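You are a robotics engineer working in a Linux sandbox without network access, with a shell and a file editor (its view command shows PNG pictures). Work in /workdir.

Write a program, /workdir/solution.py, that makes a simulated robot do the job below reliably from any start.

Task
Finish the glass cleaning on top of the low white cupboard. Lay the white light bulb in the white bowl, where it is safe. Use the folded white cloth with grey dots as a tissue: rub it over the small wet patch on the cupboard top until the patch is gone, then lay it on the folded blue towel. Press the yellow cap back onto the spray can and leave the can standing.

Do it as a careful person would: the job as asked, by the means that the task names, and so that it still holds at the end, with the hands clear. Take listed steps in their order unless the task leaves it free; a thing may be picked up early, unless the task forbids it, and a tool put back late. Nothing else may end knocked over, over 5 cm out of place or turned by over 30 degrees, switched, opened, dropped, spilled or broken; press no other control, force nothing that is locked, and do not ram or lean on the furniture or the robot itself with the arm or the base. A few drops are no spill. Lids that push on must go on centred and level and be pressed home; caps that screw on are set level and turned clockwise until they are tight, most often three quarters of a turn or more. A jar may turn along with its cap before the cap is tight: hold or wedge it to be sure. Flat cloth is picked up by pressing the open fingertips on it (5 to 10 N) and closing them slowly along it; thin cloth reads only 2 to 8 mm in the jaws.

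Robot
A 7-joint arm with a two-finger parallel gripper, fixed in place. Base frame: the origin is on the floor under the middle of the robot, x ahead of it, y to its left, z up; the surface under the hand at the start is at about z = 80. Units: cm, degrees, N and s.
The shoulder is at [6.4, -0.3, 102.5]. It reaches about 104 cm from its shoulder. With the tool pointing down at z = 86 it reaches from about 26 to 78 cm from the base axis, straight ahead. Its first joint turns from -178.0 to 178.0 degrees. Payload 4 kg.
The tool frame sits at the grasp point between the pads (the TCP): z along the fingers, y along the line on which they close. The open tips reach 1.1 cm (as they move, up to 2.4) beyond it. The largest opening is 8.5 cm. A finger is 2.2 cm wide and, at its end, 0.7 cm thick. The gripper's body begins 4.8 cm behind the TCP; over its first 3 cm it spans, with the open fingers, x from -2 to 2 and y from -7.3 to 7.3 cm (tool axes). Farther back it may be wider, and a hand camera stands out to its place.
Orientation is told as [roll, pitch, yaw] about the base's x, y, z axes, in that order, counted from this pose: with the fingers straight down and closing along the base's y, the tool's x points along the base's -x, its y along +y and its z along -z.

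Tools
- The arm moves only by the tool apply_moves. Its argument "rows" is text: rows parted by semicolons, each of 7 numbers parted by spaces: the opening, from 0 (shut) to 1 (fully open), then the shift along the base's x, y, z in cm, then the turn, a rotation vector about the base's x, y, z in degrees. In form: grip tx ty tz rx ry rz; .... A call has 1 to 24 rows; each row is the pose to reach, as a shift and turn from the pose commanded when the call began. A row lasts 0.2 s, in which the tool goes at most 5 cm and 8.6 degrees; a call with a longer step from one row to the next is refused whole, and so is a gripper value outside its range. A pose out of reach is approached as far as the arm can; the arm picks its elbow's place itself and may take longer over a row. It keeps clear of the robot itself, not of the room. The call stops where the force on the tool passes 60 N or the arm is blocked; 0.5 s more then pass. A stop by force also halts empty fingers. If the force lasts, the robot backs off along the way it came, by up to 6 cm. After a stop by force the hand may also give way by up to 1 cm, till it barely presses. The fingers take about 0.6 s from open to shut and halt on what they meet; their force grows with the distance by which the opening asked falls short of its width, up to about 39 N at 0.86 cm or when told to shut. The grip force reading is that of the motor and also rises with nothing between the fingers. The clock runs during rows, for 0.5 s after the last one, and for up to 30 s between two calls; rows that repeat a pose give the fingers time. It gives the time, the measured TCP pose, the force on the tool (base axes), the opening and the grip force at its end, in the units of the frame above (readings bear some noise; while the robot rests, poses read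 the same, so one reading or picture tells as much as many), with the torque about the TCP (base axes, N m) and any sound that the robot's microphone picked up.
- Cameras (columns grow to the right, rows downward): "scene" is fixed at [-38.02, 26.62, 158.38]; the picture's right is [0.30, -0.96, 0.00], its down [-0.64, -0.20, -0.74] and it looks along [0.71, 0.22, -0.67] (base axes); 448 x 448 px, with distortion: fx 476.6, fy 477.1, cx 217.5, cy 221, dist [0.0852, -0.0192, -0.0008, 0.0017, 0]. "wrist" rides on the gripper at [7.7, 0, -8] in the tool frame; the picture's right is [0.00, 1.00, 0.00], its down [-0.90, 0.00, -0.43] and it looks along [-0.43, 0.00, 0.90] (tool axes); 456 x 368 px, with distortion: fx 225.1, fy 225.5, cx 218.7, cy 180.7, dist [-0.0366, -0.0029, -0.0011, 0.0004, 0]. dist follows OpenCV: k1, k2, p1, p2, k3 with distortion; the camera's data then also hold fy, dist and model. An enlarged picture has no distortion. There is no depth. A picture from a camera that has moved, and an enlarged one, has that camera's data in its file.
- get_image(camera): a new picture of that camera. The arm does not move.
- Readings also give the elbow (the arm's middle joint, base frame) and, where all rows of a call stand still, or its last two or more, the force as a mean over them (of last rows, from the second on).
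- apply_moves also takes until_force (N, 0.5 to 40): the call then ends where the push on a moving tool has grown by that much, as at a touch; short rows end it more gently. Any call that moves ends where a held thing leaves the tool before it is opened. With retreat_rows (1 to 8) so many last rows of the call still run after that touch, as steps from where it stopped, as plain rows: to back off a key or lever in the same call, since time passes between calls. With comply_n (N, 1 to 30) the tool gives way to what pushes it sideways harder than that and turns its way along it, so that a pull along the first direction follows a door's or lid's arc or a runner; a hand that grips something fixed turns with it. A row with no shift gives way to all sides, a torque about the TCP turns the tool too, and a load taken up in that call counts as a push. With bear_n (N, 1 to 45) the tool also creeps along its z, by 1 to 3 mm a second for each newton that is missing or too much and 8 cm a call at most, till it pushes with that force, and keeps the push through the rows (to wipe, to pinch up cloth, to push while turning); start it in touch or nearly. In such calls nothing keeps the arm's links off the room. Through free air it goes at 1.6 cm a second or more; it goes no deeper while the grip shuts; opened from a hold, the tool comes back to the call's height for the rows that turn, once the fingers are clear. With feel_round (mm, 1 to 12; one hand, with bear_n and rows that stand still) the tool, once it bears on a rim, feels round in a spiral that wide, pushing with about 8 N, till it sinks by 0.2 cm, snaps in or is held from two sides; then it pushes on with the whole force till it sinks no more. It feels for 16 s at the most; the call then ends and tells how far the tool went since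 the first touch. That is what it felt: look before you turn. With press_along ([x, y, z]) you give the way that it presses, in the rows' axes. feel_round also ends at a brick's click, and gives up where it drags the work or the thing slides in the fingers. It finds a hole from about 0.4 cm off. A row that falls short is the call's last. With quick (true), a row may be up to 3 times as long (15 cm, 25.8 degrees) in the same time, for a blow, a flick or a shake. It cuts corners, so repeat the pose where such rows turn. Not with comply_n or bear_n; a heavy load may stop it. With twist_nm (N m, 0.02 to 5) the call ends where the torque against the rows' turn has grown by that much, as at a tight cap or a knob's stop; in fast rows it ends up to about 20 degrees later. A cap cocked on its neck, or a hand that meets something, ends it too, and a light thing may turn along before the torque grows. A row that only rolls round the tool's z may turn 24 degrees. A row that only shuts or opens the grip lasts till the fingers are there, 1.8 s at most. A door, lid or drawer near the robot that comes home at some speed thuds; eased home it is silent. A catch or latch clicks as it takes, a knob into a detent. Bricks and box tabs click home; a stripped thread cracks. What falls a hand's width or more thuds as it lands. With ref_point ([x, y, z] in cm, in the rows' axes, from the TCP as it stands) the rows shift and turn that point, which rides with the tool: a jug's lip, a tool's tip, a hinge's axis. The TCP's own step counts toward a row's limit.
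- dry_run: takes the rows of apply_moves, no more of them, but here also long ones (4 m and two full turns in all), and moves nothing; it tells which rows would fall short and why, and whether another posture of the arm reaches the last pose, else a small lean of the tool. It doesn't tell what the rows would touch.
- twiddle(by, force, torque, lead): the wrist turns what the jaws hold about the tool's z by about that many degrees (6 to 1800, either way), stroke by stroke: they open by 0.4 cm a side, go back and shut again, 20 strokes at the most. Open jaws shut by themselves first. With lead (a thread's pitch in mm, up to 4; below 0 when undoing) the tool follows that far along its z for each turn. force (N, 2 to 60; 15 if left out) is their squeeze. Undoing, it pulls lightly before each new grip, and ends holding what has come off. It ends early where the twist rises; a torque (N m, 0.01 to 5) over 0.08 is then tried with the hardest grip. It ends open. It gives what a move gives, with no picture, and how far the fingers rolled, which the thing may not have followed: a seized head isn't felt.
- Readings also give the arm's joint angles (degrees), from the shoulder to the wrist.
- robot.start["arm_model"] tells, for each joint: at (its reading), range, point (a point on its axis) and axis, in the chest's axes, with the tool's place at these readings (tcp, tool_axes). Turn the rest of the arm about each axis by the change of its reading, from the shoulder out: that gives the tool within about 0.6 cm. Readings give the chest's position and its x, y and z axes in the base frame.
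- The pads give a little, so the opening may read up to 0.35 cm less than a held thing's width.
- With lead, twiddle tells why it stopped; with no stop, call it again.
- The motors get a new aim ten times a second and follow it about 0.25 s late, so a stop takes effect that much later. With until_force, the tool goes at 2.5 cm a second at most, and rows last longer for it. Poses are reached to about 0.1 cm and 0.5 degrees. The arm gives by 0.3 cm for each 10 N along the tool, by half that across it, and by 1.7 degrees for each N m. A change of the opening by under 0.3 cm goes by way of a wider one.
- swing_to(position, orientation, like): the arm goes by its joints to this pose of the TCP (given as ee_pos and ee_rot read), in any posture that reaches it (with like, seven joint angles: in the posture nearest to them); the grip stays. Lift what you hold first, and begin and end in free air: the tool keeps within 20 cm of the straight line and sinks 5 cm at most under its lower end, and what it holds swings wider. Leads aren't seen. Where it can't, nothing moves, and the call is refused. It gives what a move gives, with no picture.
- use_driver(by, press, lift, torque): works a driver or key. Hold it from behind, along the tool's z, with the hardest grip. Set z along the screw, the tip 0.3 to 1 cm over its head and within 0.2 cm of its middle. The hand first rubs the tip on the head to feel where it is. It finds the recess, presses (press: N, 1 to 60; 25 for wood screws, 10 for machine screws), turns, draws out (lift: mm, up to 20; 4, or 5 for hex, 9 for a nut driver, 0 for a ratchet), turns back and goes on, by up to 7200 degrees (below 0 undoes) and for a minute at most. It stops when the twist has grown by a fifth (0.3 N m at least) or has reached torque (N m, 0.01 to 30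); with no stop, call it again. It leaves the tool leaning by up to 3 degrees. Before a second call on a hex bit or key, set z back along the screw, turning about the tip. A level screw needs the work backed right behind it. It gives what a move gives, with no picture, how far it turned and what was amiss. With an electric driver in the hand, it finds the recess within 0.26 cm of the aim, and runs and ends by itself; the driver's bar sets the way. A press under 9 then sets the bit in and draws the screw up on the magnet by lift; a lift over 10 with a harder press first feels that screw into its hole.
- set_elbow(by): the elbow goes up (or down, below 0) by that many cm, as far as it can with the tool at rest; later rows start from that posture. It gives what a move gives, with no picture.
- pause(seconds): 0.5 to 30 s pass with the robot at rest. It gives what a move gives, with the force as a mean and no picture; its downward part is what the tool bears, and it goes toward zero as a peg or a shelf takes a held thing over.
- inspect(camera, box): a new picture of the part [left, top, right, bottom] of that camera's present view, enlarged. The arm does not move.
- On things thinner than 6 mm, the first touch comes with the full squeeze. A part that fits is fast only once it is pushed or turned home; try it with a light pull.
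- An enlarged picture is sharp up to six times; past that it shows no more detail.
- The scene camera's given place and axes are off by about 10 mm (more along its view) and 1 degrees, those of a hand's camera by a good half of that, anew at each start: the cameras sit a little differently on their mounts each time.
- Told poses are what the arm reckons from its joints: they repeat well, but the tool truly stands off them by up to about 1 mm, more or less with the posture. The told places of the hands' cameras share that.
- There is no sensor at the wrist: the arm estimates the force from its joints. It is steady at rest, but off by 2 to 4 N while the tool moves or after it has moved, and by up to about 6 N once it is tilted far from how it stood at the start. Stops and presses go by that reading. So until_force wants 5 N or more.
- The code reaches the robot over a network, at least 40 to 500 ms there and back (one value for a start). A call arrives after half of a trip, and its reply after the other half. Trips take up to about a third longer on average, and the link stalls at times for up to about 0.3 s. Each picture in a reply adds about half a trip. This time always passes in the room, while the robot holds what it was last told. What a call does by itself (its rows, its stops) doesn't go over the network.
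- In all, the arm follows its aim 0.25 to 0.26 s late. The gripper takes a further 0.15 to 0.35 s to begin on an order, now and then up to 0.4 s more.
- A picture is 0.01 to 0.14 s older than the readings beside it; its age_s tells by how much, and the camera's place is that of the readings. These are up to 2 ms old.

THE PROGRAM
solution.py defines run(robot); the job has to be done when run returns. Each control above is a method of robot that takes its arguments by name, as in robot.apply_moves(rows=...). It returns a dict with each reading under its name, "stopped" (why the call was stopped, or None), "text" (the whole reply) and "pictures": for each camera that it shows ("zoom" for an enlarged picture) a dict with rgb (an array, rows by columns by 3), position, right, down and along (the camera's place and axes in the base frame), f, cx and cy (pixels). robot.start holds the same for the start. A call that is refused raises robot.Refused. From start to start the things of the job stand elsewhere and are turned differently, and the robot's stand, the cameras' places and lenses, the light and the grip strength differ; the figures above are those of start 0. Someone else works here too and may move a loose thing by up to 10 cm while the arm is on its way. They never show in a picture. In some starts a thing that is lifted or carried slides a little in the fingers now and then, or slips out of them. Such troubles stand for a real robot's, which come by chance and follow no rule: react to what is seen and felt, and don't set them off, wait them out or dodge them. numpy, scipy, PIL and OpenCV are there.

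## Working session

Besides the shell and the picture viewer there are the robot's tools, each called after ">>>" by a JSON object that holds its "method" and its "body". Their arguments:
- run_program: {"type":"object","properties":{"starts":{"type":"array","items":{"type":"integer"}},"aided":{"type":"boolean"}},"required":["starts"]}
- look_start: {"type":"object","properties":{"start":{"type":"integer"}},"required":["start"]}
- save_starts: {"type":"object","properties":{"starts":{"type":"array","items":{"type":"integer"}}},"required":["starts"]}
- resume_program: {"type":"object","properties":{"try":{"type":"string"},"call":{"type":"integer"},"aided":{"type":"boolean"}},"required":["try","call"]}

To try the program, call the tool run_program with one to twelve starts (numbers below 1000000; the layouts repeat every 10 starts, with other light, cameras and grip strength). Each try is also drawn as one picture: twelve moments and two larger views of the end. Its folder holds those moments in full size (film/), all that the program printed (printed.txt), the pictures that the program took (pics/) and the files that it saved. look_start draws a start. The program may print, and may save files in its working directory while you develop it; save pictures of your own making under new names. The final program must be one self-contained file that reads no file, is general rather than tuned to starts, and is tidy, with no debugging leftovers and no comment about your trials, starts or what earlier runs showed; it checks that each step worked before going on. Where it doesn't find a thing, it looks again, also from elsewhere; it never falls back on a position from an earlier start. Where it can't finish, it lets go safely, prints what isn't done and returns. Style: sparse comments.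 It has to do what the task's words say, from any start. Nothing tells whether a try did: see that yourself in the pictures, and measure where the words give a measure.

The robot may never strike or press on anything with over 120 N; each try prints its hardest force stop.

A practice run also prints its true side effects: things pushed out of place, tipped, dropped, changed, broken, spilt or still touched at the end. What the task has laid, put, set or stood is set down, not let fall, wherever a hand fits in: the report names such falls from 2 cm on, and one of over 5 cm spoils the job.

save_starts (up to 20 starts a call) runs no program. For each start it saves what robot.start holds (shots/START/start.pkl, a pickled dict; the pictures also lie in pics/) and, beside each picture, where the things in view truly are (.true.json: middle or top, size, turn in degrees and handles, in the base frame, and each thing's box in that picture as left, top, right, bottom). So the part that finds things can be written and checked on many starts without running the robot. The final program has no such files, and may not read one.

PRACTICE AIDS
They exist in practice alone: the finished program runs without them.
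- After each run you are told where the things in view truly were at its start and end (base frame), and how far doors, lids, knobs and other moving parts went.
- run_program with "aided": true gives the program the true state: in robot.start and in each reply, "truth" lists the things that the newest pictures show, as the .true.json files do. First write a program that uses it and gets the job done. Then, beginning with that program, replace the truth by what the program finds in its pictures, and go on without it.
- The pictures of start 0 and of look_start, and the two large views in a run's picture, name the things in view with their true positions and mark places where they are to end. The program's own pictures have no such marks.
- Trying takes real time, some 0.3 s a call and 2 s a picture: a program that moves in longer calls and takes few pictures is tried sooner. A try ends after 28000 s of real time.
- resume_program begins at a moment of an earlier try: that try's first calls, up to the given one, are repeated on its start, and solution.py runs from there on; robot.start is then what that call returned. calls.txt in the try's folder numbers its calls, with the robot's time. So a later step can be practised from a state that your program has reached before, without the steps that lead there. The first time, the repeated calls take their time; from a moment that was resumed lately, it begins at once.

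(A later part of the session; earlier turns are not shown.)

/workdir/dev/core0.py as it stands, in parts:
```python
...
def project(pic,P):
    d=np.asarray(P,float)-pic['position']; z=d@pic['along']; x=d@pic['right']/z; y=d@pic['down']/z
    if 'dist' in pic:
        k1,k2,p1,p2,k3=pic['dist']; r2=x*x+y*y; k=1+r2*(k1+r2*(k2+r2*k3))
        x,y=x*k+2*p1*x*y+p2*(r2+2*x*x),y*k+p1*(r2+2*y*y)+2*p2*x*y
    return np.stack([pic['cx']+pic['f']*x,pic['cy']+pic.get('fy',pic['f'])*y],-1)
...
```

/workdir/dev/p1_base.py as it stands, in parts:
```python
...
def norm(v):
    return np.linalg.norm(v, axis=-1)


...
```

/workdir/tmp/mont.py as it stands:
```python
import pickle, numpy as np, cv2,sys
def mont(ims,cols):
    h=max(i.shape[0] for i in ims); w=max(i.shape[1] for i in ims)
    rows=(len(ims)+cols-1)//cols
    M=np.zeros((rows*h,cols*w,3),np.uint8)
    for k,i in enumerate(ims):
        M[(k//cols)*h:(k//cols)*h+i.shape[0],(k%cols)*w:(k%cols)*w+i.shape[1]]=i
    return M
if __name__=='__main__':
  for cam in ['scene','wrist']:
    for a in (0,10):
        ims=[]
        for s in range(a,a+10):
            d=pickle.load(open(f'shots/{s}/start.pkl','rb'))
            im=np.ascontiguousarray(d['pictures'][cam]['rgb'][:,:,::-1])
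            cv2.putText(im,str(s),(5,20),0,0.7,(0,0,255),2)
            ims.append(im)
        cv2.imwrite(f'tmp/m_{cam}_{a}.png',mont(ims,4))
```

View /workdir/runs/014_start20/film.png

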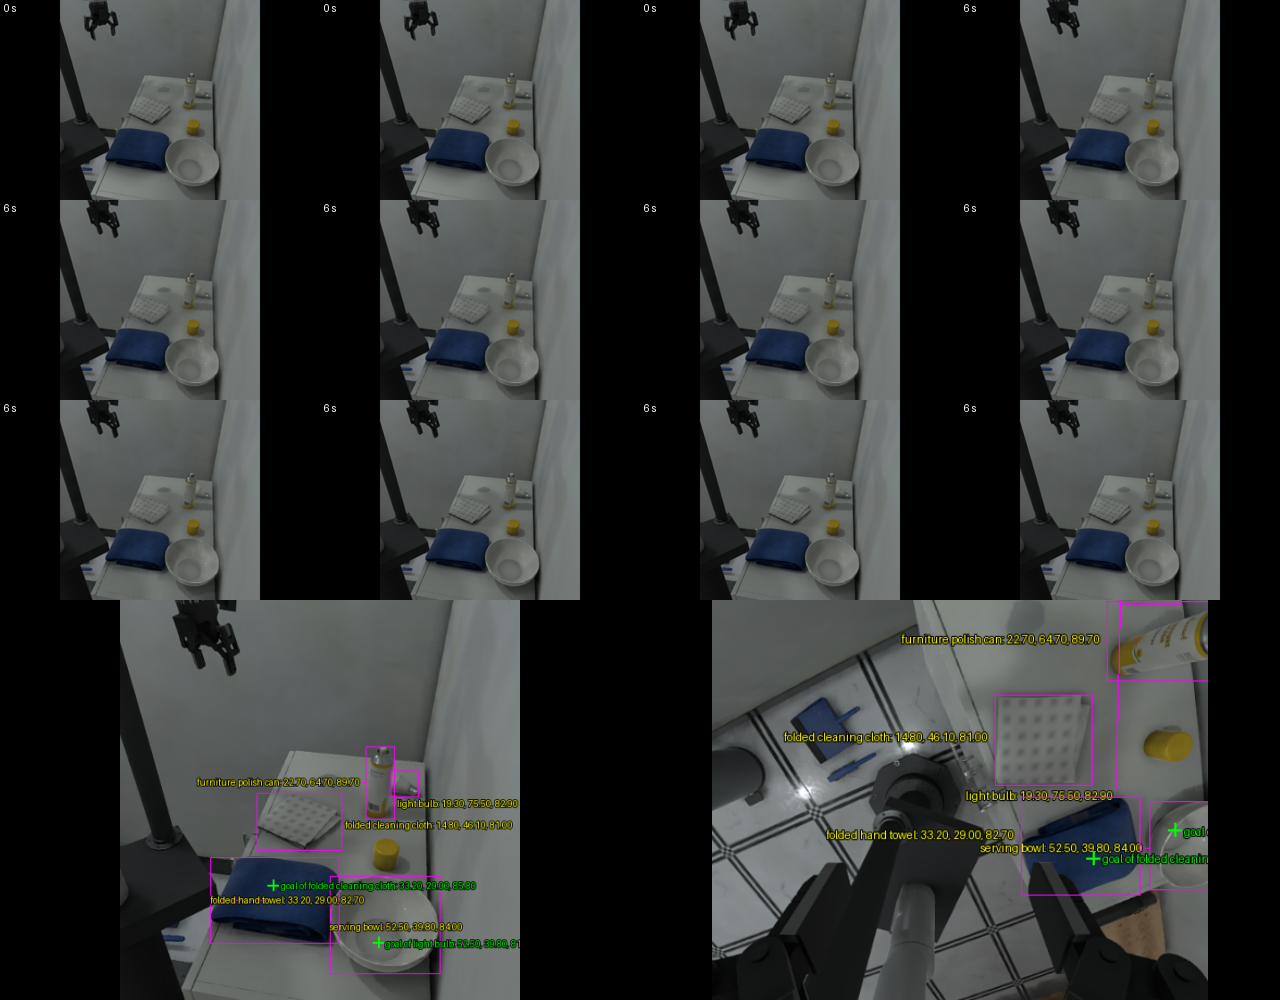

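View /workdir/runs/014_start29/film.png

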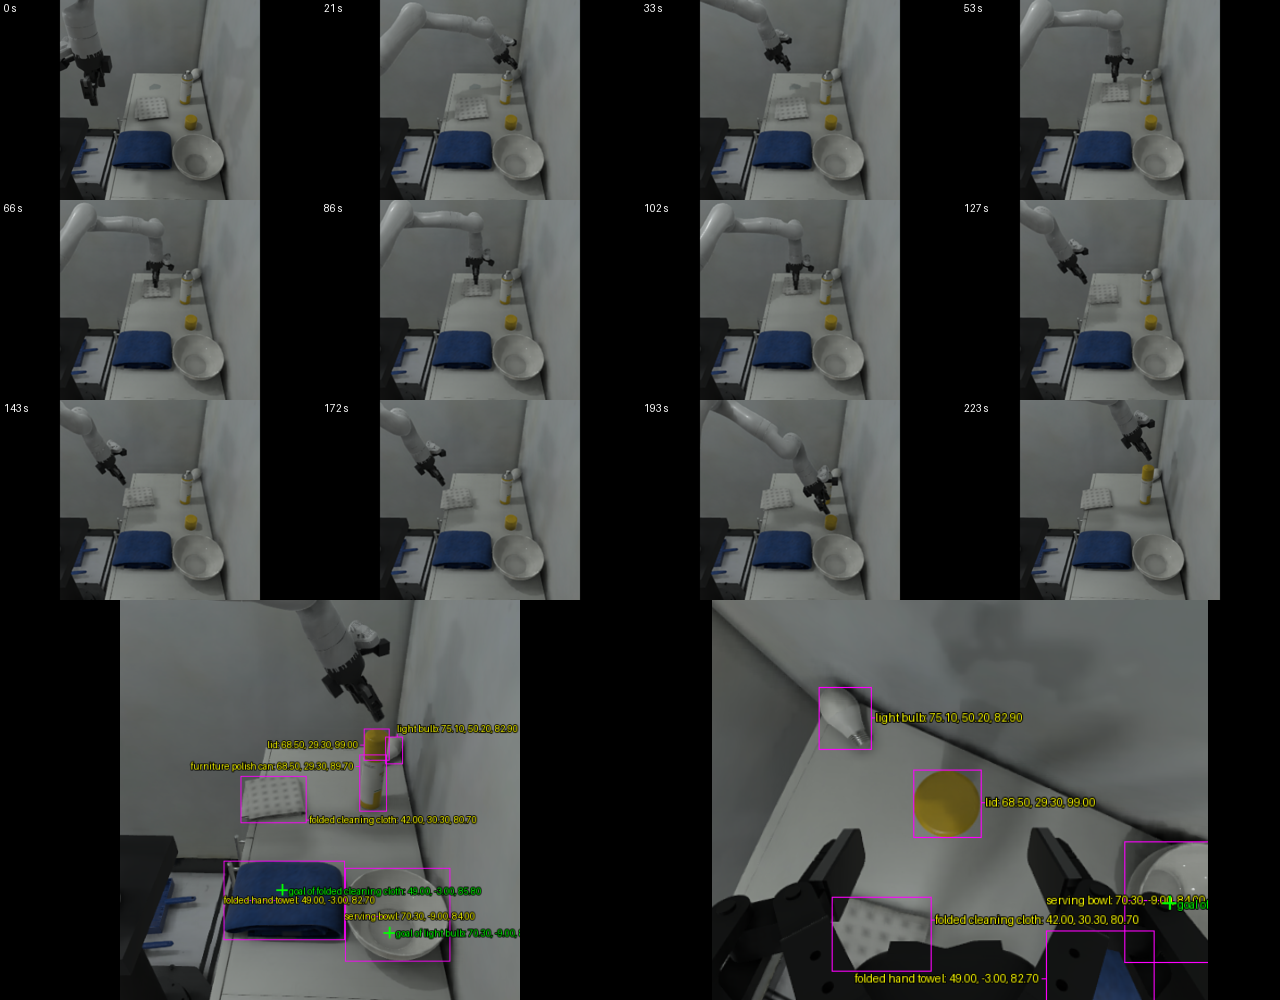

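```bash
cd /workdir && cat > tmp/mast.py <<'E'
import pickle,numpy as np,cv2
L=pickle.load(open('runs/014_start27/log.pkl','rb'))['log']
def ray(pic,u,v):
    K=np.array([[pic['f'],0,pic['cx']],[0,pic['fy'],pic['cy']],[0,0,1]])
    x,y=cv2.undistortPoints(np.array([[[u,v]]],float),K,pic['dist'])[0,0]
    d=pic['right']*x+pic['down']*y+pic['along']; return pic['position'],d/np.linalg.norm(d)
R=[ray(L[i]['pic'],u,v) for i,u,v in((0,138,341),(17,138,338),(19,139,345),(21,112,343))]
A=sum(np.eye(3)-np.outer(d,d) for p,d in R); b=sum((np.eye(3)-np.outer(d,d))@p for p,d in R)
X=np.linalg.solve(A,b); print(X,[np.linalg.norm(np.cross(X-p,d)) for p,d in R])
E
python3 tmp/mast.py; python3 - <<'E'
import cv2,numpy as np,sys
sys.path.insert(0,'/workdir/tmp')
from mont import mont
ims=[]
for i in range(20):
    im=cv2.imread(f'/workdir/shots/{i}/pics/000_scene.png'); im=np.clip(im*1.3,0,255).astype(np.uint8); cv2.putText(im,str(i),(5,16),0,0.6,(0,0,255),2); ims.append(cv2.resize(im,(380,380)))
cv2.imwrite('/workdir/tmp/a.png',mont(ims,5))
E
```

```text
[-6.55250905 17.52170421 73.31966804] [np.float64(0.42418148194879873), np.float64(0.5671693002299162), np.float64(0.4924377068833055), np.float64(0.11533263597504571)]
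```

View /workdir/tmp/a.png

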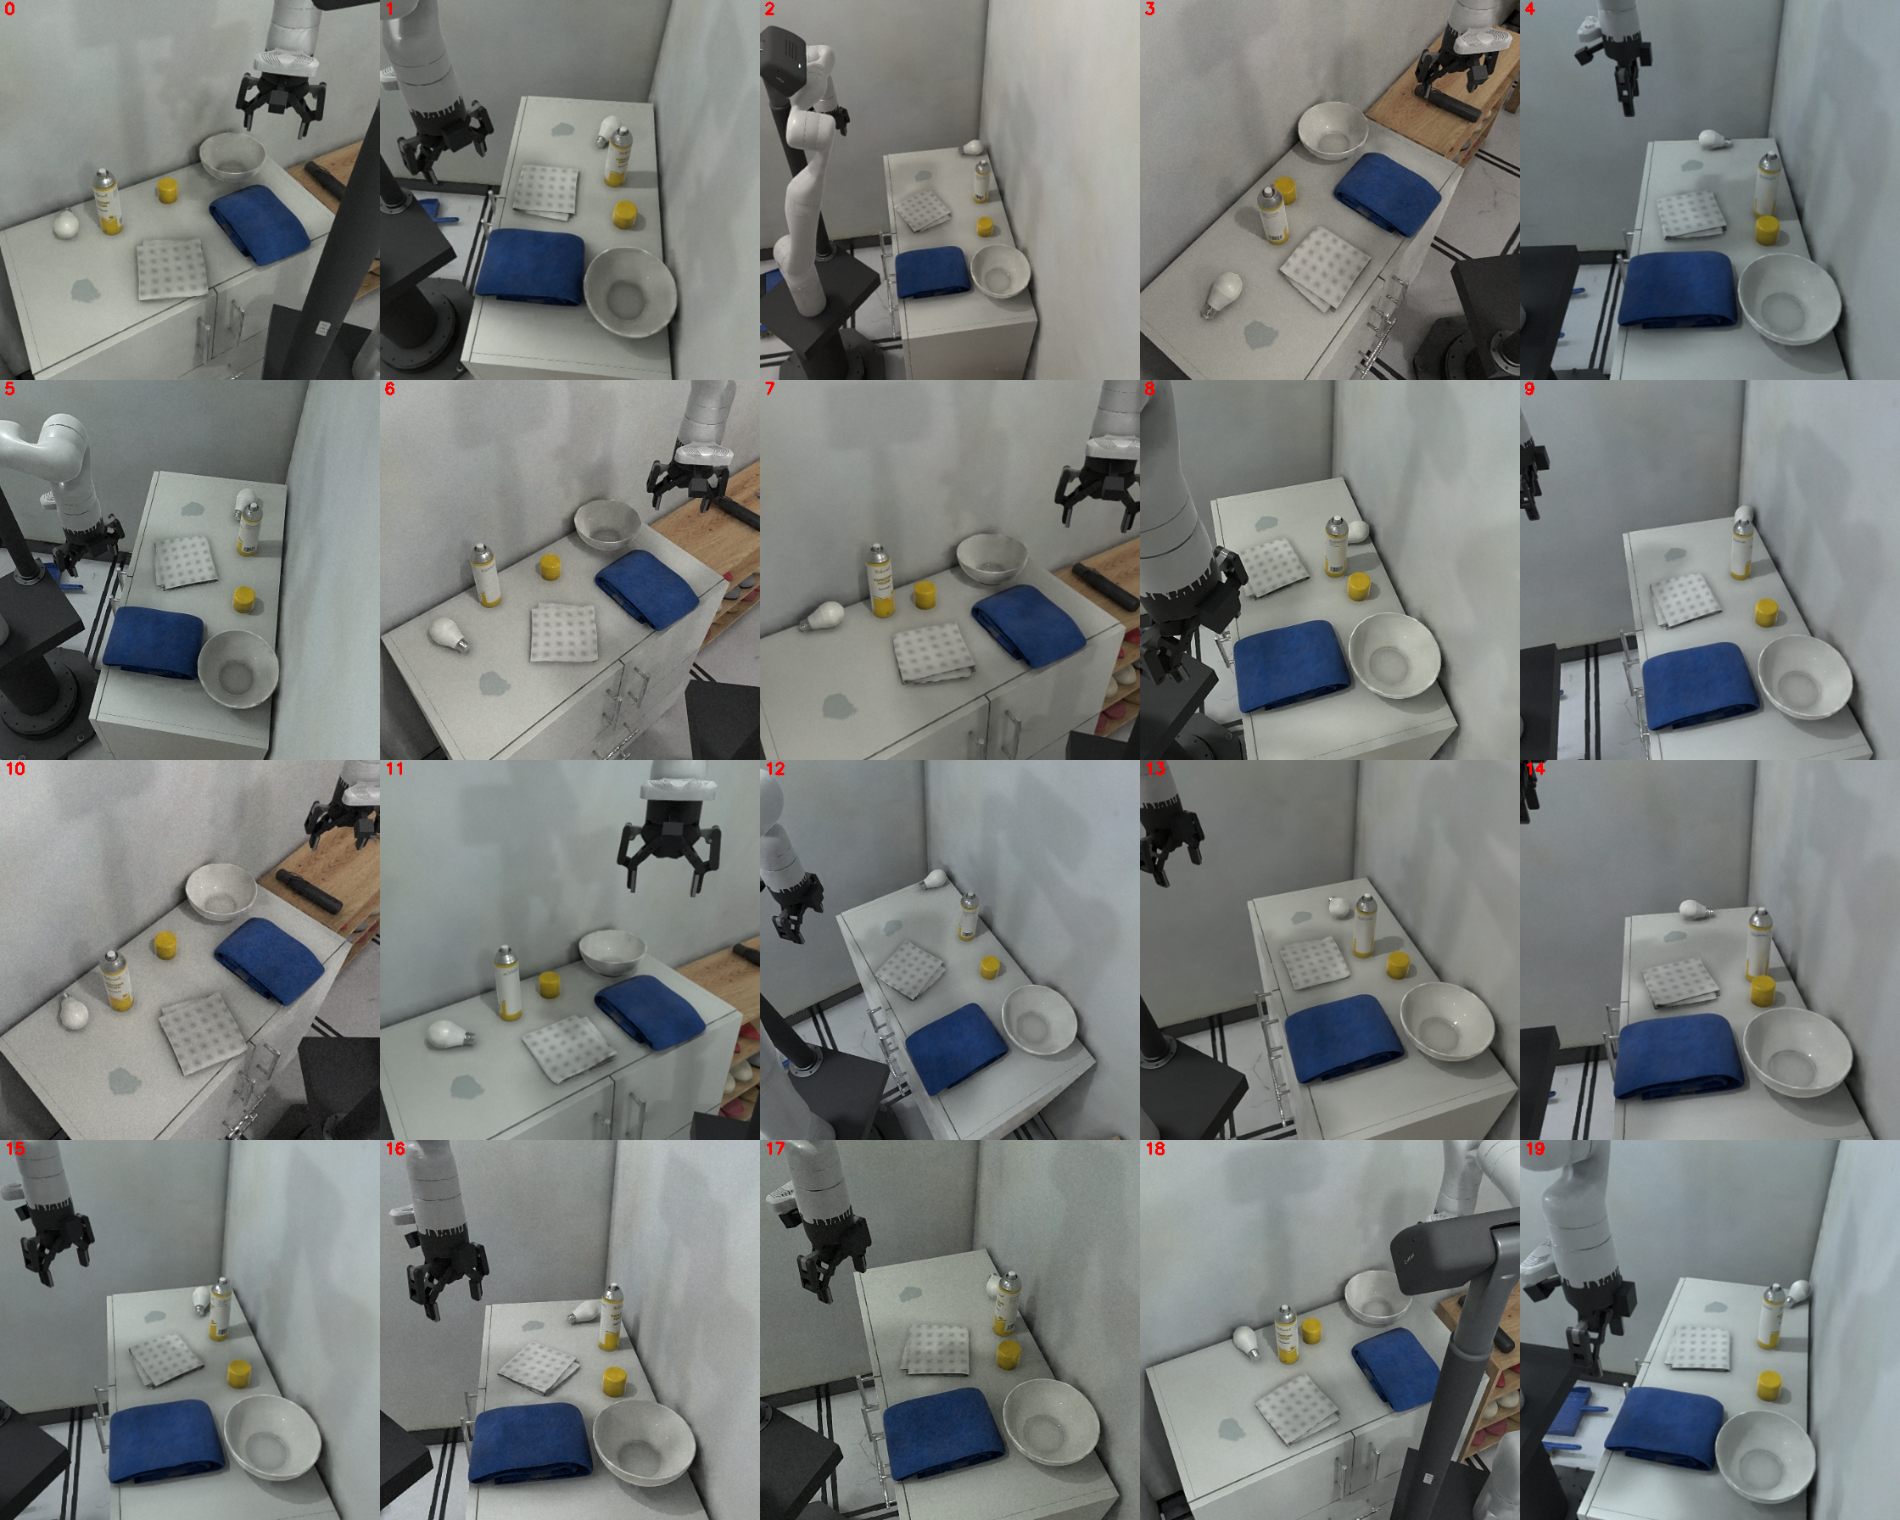

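```bash
cd /workdir && python3 - <<'E'
import pickle
for r,a,b in(('014_start27',80,96),('014_start29',83,88),('014_start20',1,3)):
    D=pickle.load(open(f'runs/{r}/log.pkl','rb'))
    print(r,D['start']['pictures']['scene']['position'],D['start']['chest position'],D['start']['chest axes'])
    for c in D['calls']:
        if a<=c['n']<=b and 'elbow' in c['r']: print(c['n'],c['r']['ee_pos'],c['r']['ee_rot'],c['r']['elbow'],c['r']['joint angles'])
E
ls runs/014_start27/film
```

```text
014_start27 [ 55.24 -19.58 152.98] [-0.0, 0.02, 102.49] [[1.0, 0.0, 0.0], [0.0, 1.0, 0.0], [0.0, 0.0, 1.0]]
81 [8.57, 43.22, 97.67] [0.0, 19.9, -92.8] [11.91, 6.39, 143.7] [52.2, 12.5, -40.2, 113.5, 14.9, 37.8, -13.4]
83 [-2.49, 40.32, 81.3] [82.4, -0.1, -45.1] [-21.01, 29.91, 114.61] [132.9, 73.6, -19.5, 116.5, 84.5, 100.3, -100.4]
84 [1.9, 44.67, 81.27] [81.8, 0.2, -45.1] [-17.1, 32.69, 115.51] [126.0, 72.3, -15.2, 118.5, 93.0, 96.9, -99.4]
85 [3.23, 46.02, 81.31] [81.7, -0.3, -45.1] [-15.81, 33.41, 115.8] [123.9, 71.7, -13.9, 118.6, 95.5, 95.8, -98.0]
86 [3.22, 46.07, 81.47] [82.1, -0.2, -45.1] [-15.91, 33.41, 115.8] [124.0, 71.8, -13.8, 118.5, 95.5, 96.1, -98.1]
87 [7.5, 50.29, 101.35] [81.7, -0.3, -45.1] [-1.89, 26.0, 134.6] [108.2, 40.5, -23.3, 124.2, 100.0, 93.5, -70.0]
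88 [35.93, 33.03, 101.57] [72.0, 0.3, -124.9] [13.21, 27.71, 133.41] [76.5, 42.9, -10.9, 93.3, 61.3, 100.6, -55.3]
90 [30.24, 37.07, 89.62] [72.2, -0.3, -124.8] [10.6, 35.71, 124.29] [83.5, 59.0, -10.9, 86.1, 57.1, 99.7, -65.4]
91 [30.23, 37.11, 88.46] [72.1, 0.4, -124.9] [10.5, 36.21, 123.5] [83.8, 60.2, -10.5, 86.0, 57.0, 98.7, -66.9]
92 [30.22, 37.11, 89.44] [72.1, 0.3, -124.9] [10.5, 35.8, 124.2] [83.7, 59.1, -10.6, 86.2, 57.0, 99.2, -66.1]
93 [23.71, 41.65, 89.39] [72.0, -0.1, -125.0] [5.2, 37.51, 121.61] [92.1, 63.1, -7.9, 73.9, 51.4, 105.4, -61.3]
94 [31.05, 26.31, 103.5] [0.1, 19.9, -133.2] [3.79, -2.49, 144.39] [39.8, -4.4, -5.7, 116.4, -1.0, 48.0, 1.8]
96 [37.35, 52.03, 93.91] [0.0, 28.1, -120.4] [18.8, 16.21, 139.2] [53.2, 29.5, -7.9, 95.8, 7.9, 27.0, -5.6]
014_start29 [ 56.49 -56.09 156.18] [-0.01, -0.03, 102.47] [[1.0, 0.0, 0.0], [0.0, 1.0, 0.0], [0.0, 0.0, 1.0]]
83 [35.38, 24.94, 97.65] [0.0, 19.9, -140.5] [3.21, 7.43, 143.8] [-78.9, -9.9, -107.6, 120.2, -20.2, 38.4, 22.9]
85 [31.44, 28.73, 92.55] [32.5, 21.8, -118.6] [3.51, 12.51, 142.59] [-86.4, -17.1, -154.6, 130.0, 58.8, 33.4, -65.3]
86 [31.46, 28.7, 92.56] [32.4, 21.8, -118.7] [3.51, 12.51, 142.59] [-86.5, -17.1, -154.6, 130.0, 58.8, 33.4, -65.2]
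87 [27.74, 28.61, 103.24] [32.4, 21.7, -118.6] [4.0, 2.01, 144.51] [-84.3, -2.7, -163.5, 120.0, 45.0, 57.3, -49.4]
88 [63.17, 10.76, 93.9] [0.0, 27.8, -169.7] [23.41, 10.29, 139.38] [-154.3, -28.2, -154.0, 100.3, -30.5, 29.0, 28.6]
014_start20 [ 84.93   2.98 151.52] [0.0, -0.02, 102.47] [[1.0, 0.0002, 0.0], [-0.0002, 1.0, 0.0], [0.0, 0.0, 1.0]]
1 [-8.36, 36.67, 115.97] [0.1, 0.0, -57.0] [10.78, 12.08, 142.5] [72.2, 18.7, -58.2, 71.9, 16.0, 97.7, -3.8]
2 [-2.28, 36.43, 117.03] [3.1, 7.2, -68.0] [14.49, 5.98, 143.28] [41.4, 15.1, -82.5, 79.9, 19.3, 91.1, -9.4]
00_0s.png
01_20s.png
02_36s.png
03_54s.png
04_72s.png
05_83s.png
06_104s.png
07_118s.png
08_139s.png
09_166s.png
10_189s.png
11_216s.png
```

View /workdir/runs/014_start27/film.png

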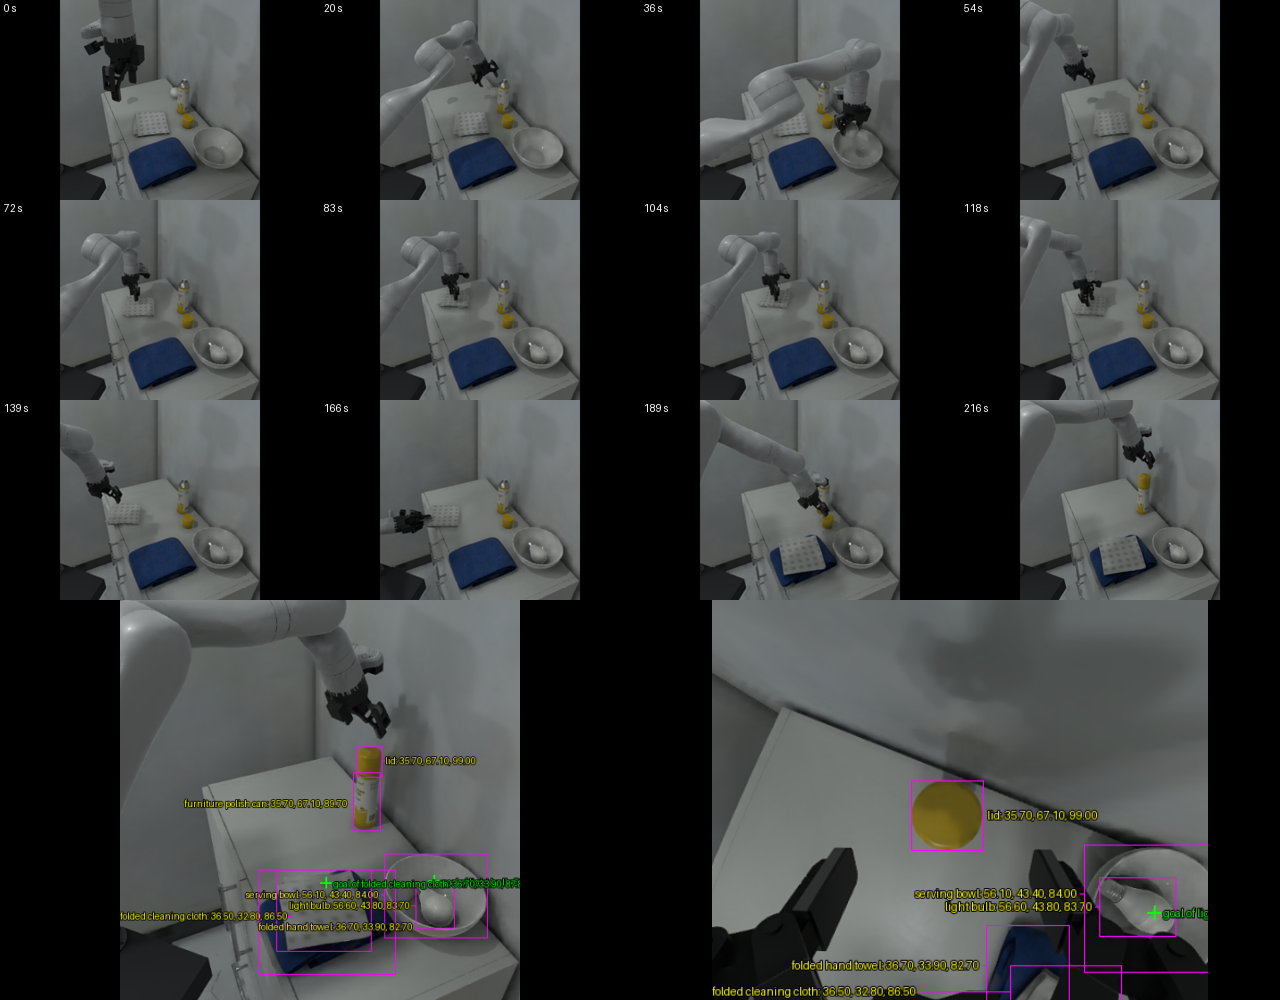

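```bash
cd /workdir && cat >> tmp/mast.py <<'E'
k=448/380
for s,u,v in((1,15,222),(5,30,195),(12,50,303),(2,68,255)):
    pic=pickle.load(open(f'shots/{s}/start.pkl','rb'))['pictures']['scene']
    p,d=ray(pic,u*k,v*k)
    print(s,[(p+d*(z-p[2])/d[2]).round(1) for z in(73.3,)])
import sys; sys.path.insert(0,'tmp')
from mont import mont
ims=[]
for i in (0,2,17,19):
    ims.append(cv2.resize(np.clip(L[i]['pic']['rgb'][184:,:,::-1]*2.0,0,255).astype(np.uint8),None,fx=2,fy=2,interpolation=cv2.INTER_CUBIC))
L2=pickle.load(open('runs/014_start29/log.pkl','rb'))['log']
for i in (0,2,14,18):
    ims.append(cv2.resize(np.clip(L2[i]['pic']['rgb'][184:,:,::-1]*2.0,0,255).astype(np.uint8),None,fx=2,fy=2,interpolation=cv2.INTER_CUBIC))
cv2.imwrite('tmp/a.png',mont(ims,2))
E
python3 tmp/mast.py
```

```text
[-6.55250905 17.52170421 73.31966804] [np.float64(0.42418148194879873), np.float64(0.5671693002299162), np.float64(0.4924377068833055), np.float64(0.11533263597504571)]
1 [array([-3.1, 15. , 73.3])]
5 [array([-7.3, 18.9, 73.3])]
12 [array([-6. , 16.3, 73.3])]
2 [array([-4.6, 15. , 73.3])]
```

View /workdir/tmp/a.png

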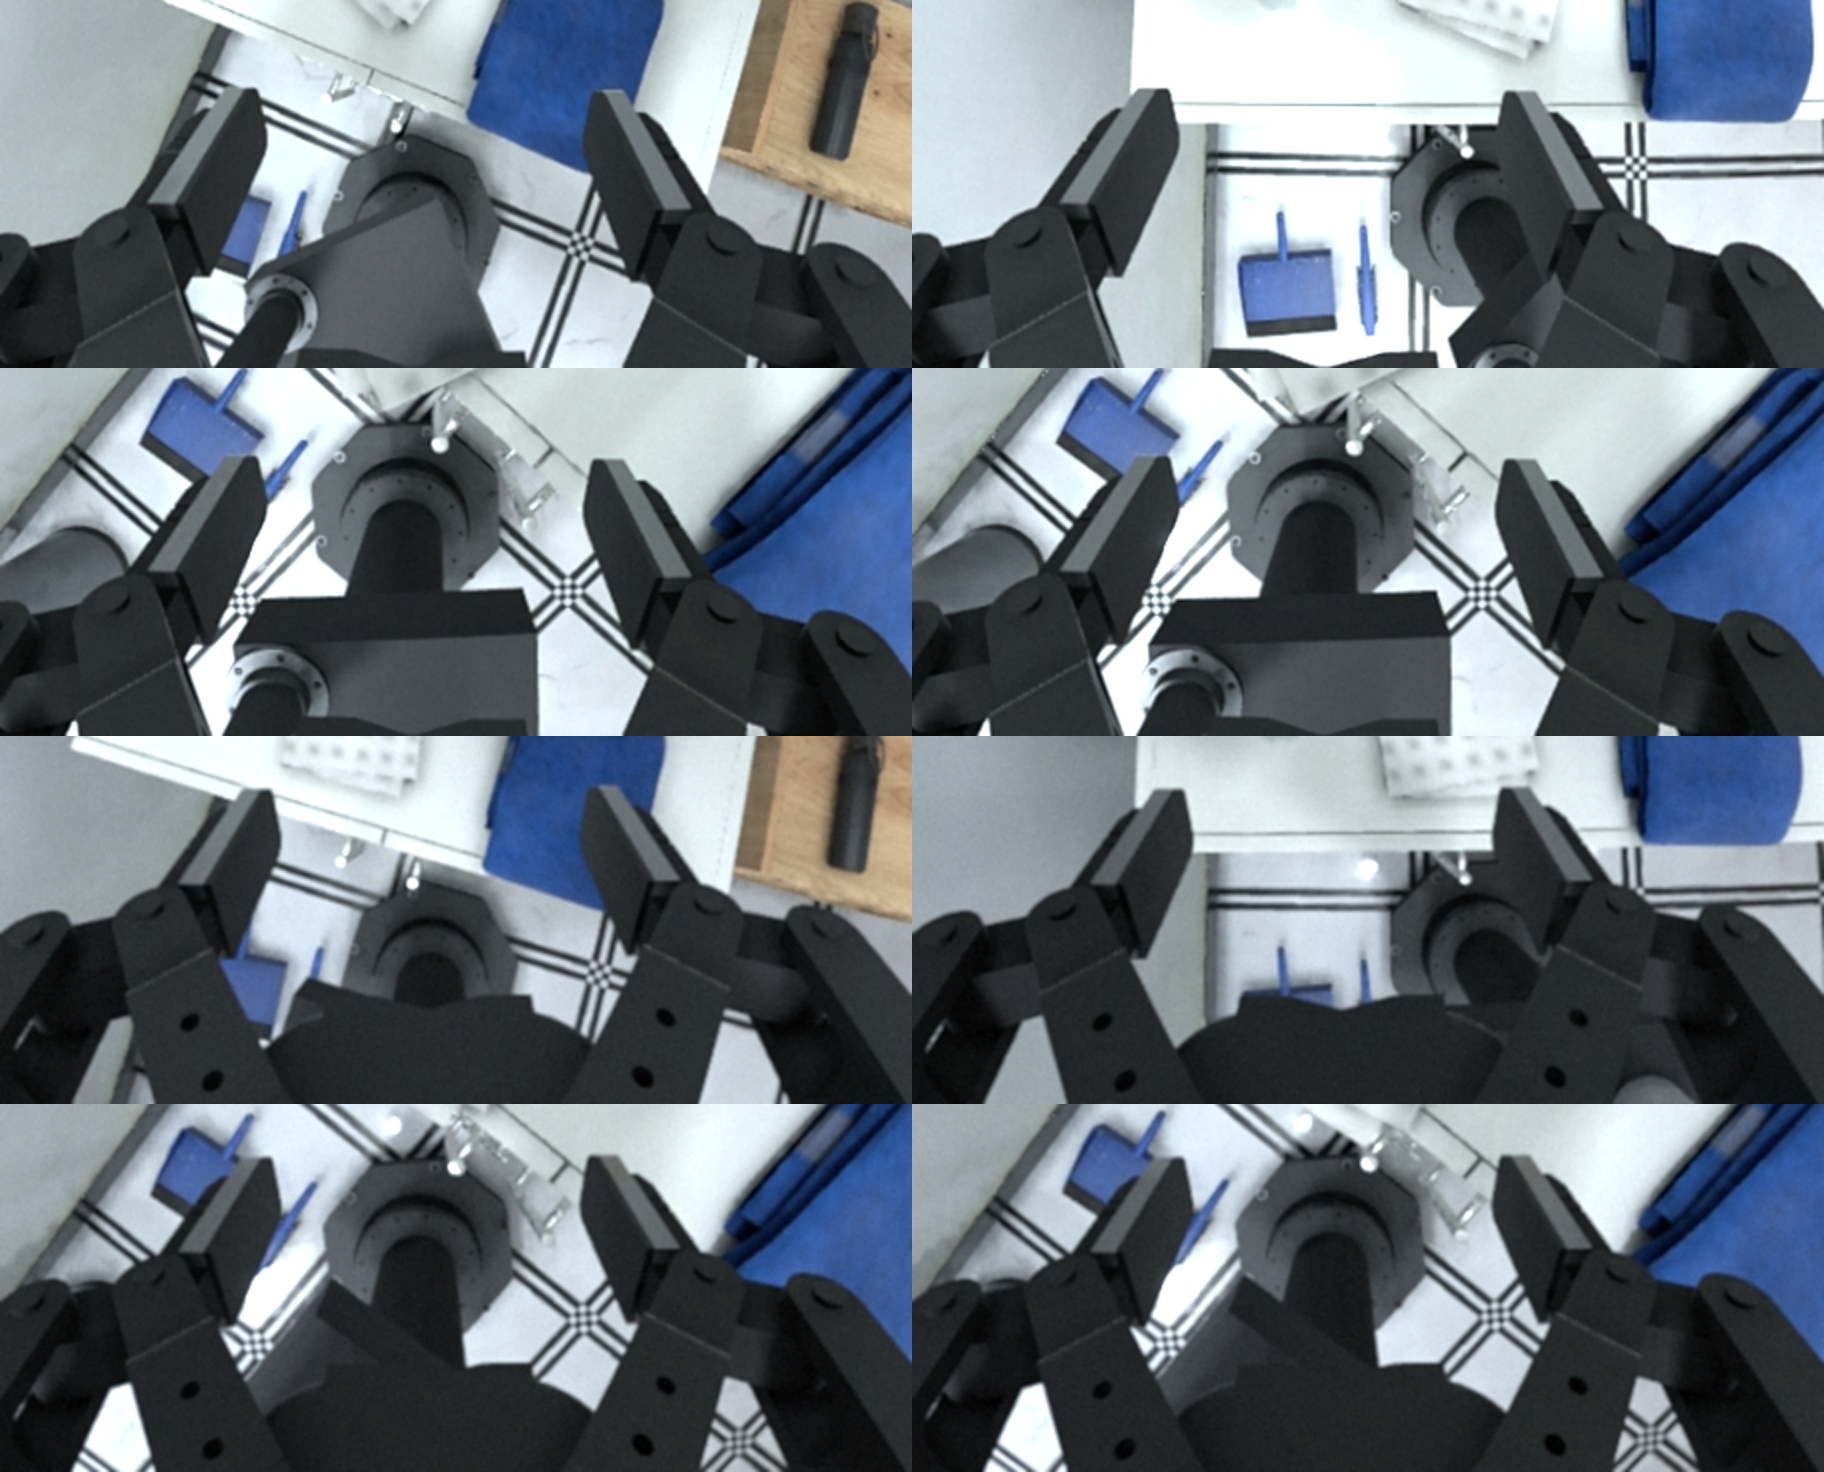

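```bash
cd /workdir && cat > tmp/mast2.py <<'E'
import pickle,numpy as np,cv2,sys
sys.path.insert(0,'dev'); sys.path.insert(0,'tmp')
from core0 import project
from mont import mont
ims=[]
for s in (0,2,18,5,12,1):
    pic=pickle.load(open(f'shots/{s}/start.pkl','rb'))['pictures']['scene']
    im=cv2.resize(np.clip(pic['rgb'][:,:,::-1]*1.8,0,255).astype(np.uint8),None,fx=1.4,fy=1.4)
    for z in range(70,171,10):
        u,v=project(pic,np.array([-6.5,17.5,z]))*1.4
        if abs(u)<5000 and abs(v)<5000: cv2.circle(im,(int(u),int(v)),3,(0,0,255),-1); cv2.putText(im,str(z),(int(u)+5,int(v)),0,0.4,(0,255,255))
    for p in ([6,0,73.3],[6,0,89],[6,0,102.5]):
        u,v=project(pic,np.array(p))*1.4
        cv2.circle(im,(int(u),int(v)),3,(0,255,0),-1)
    ims.append(im)
cv2.imwrite('tmp/a.png',mont(ims,3))
E
python3 tmp/mast2.py
```

```text
(no output)
```

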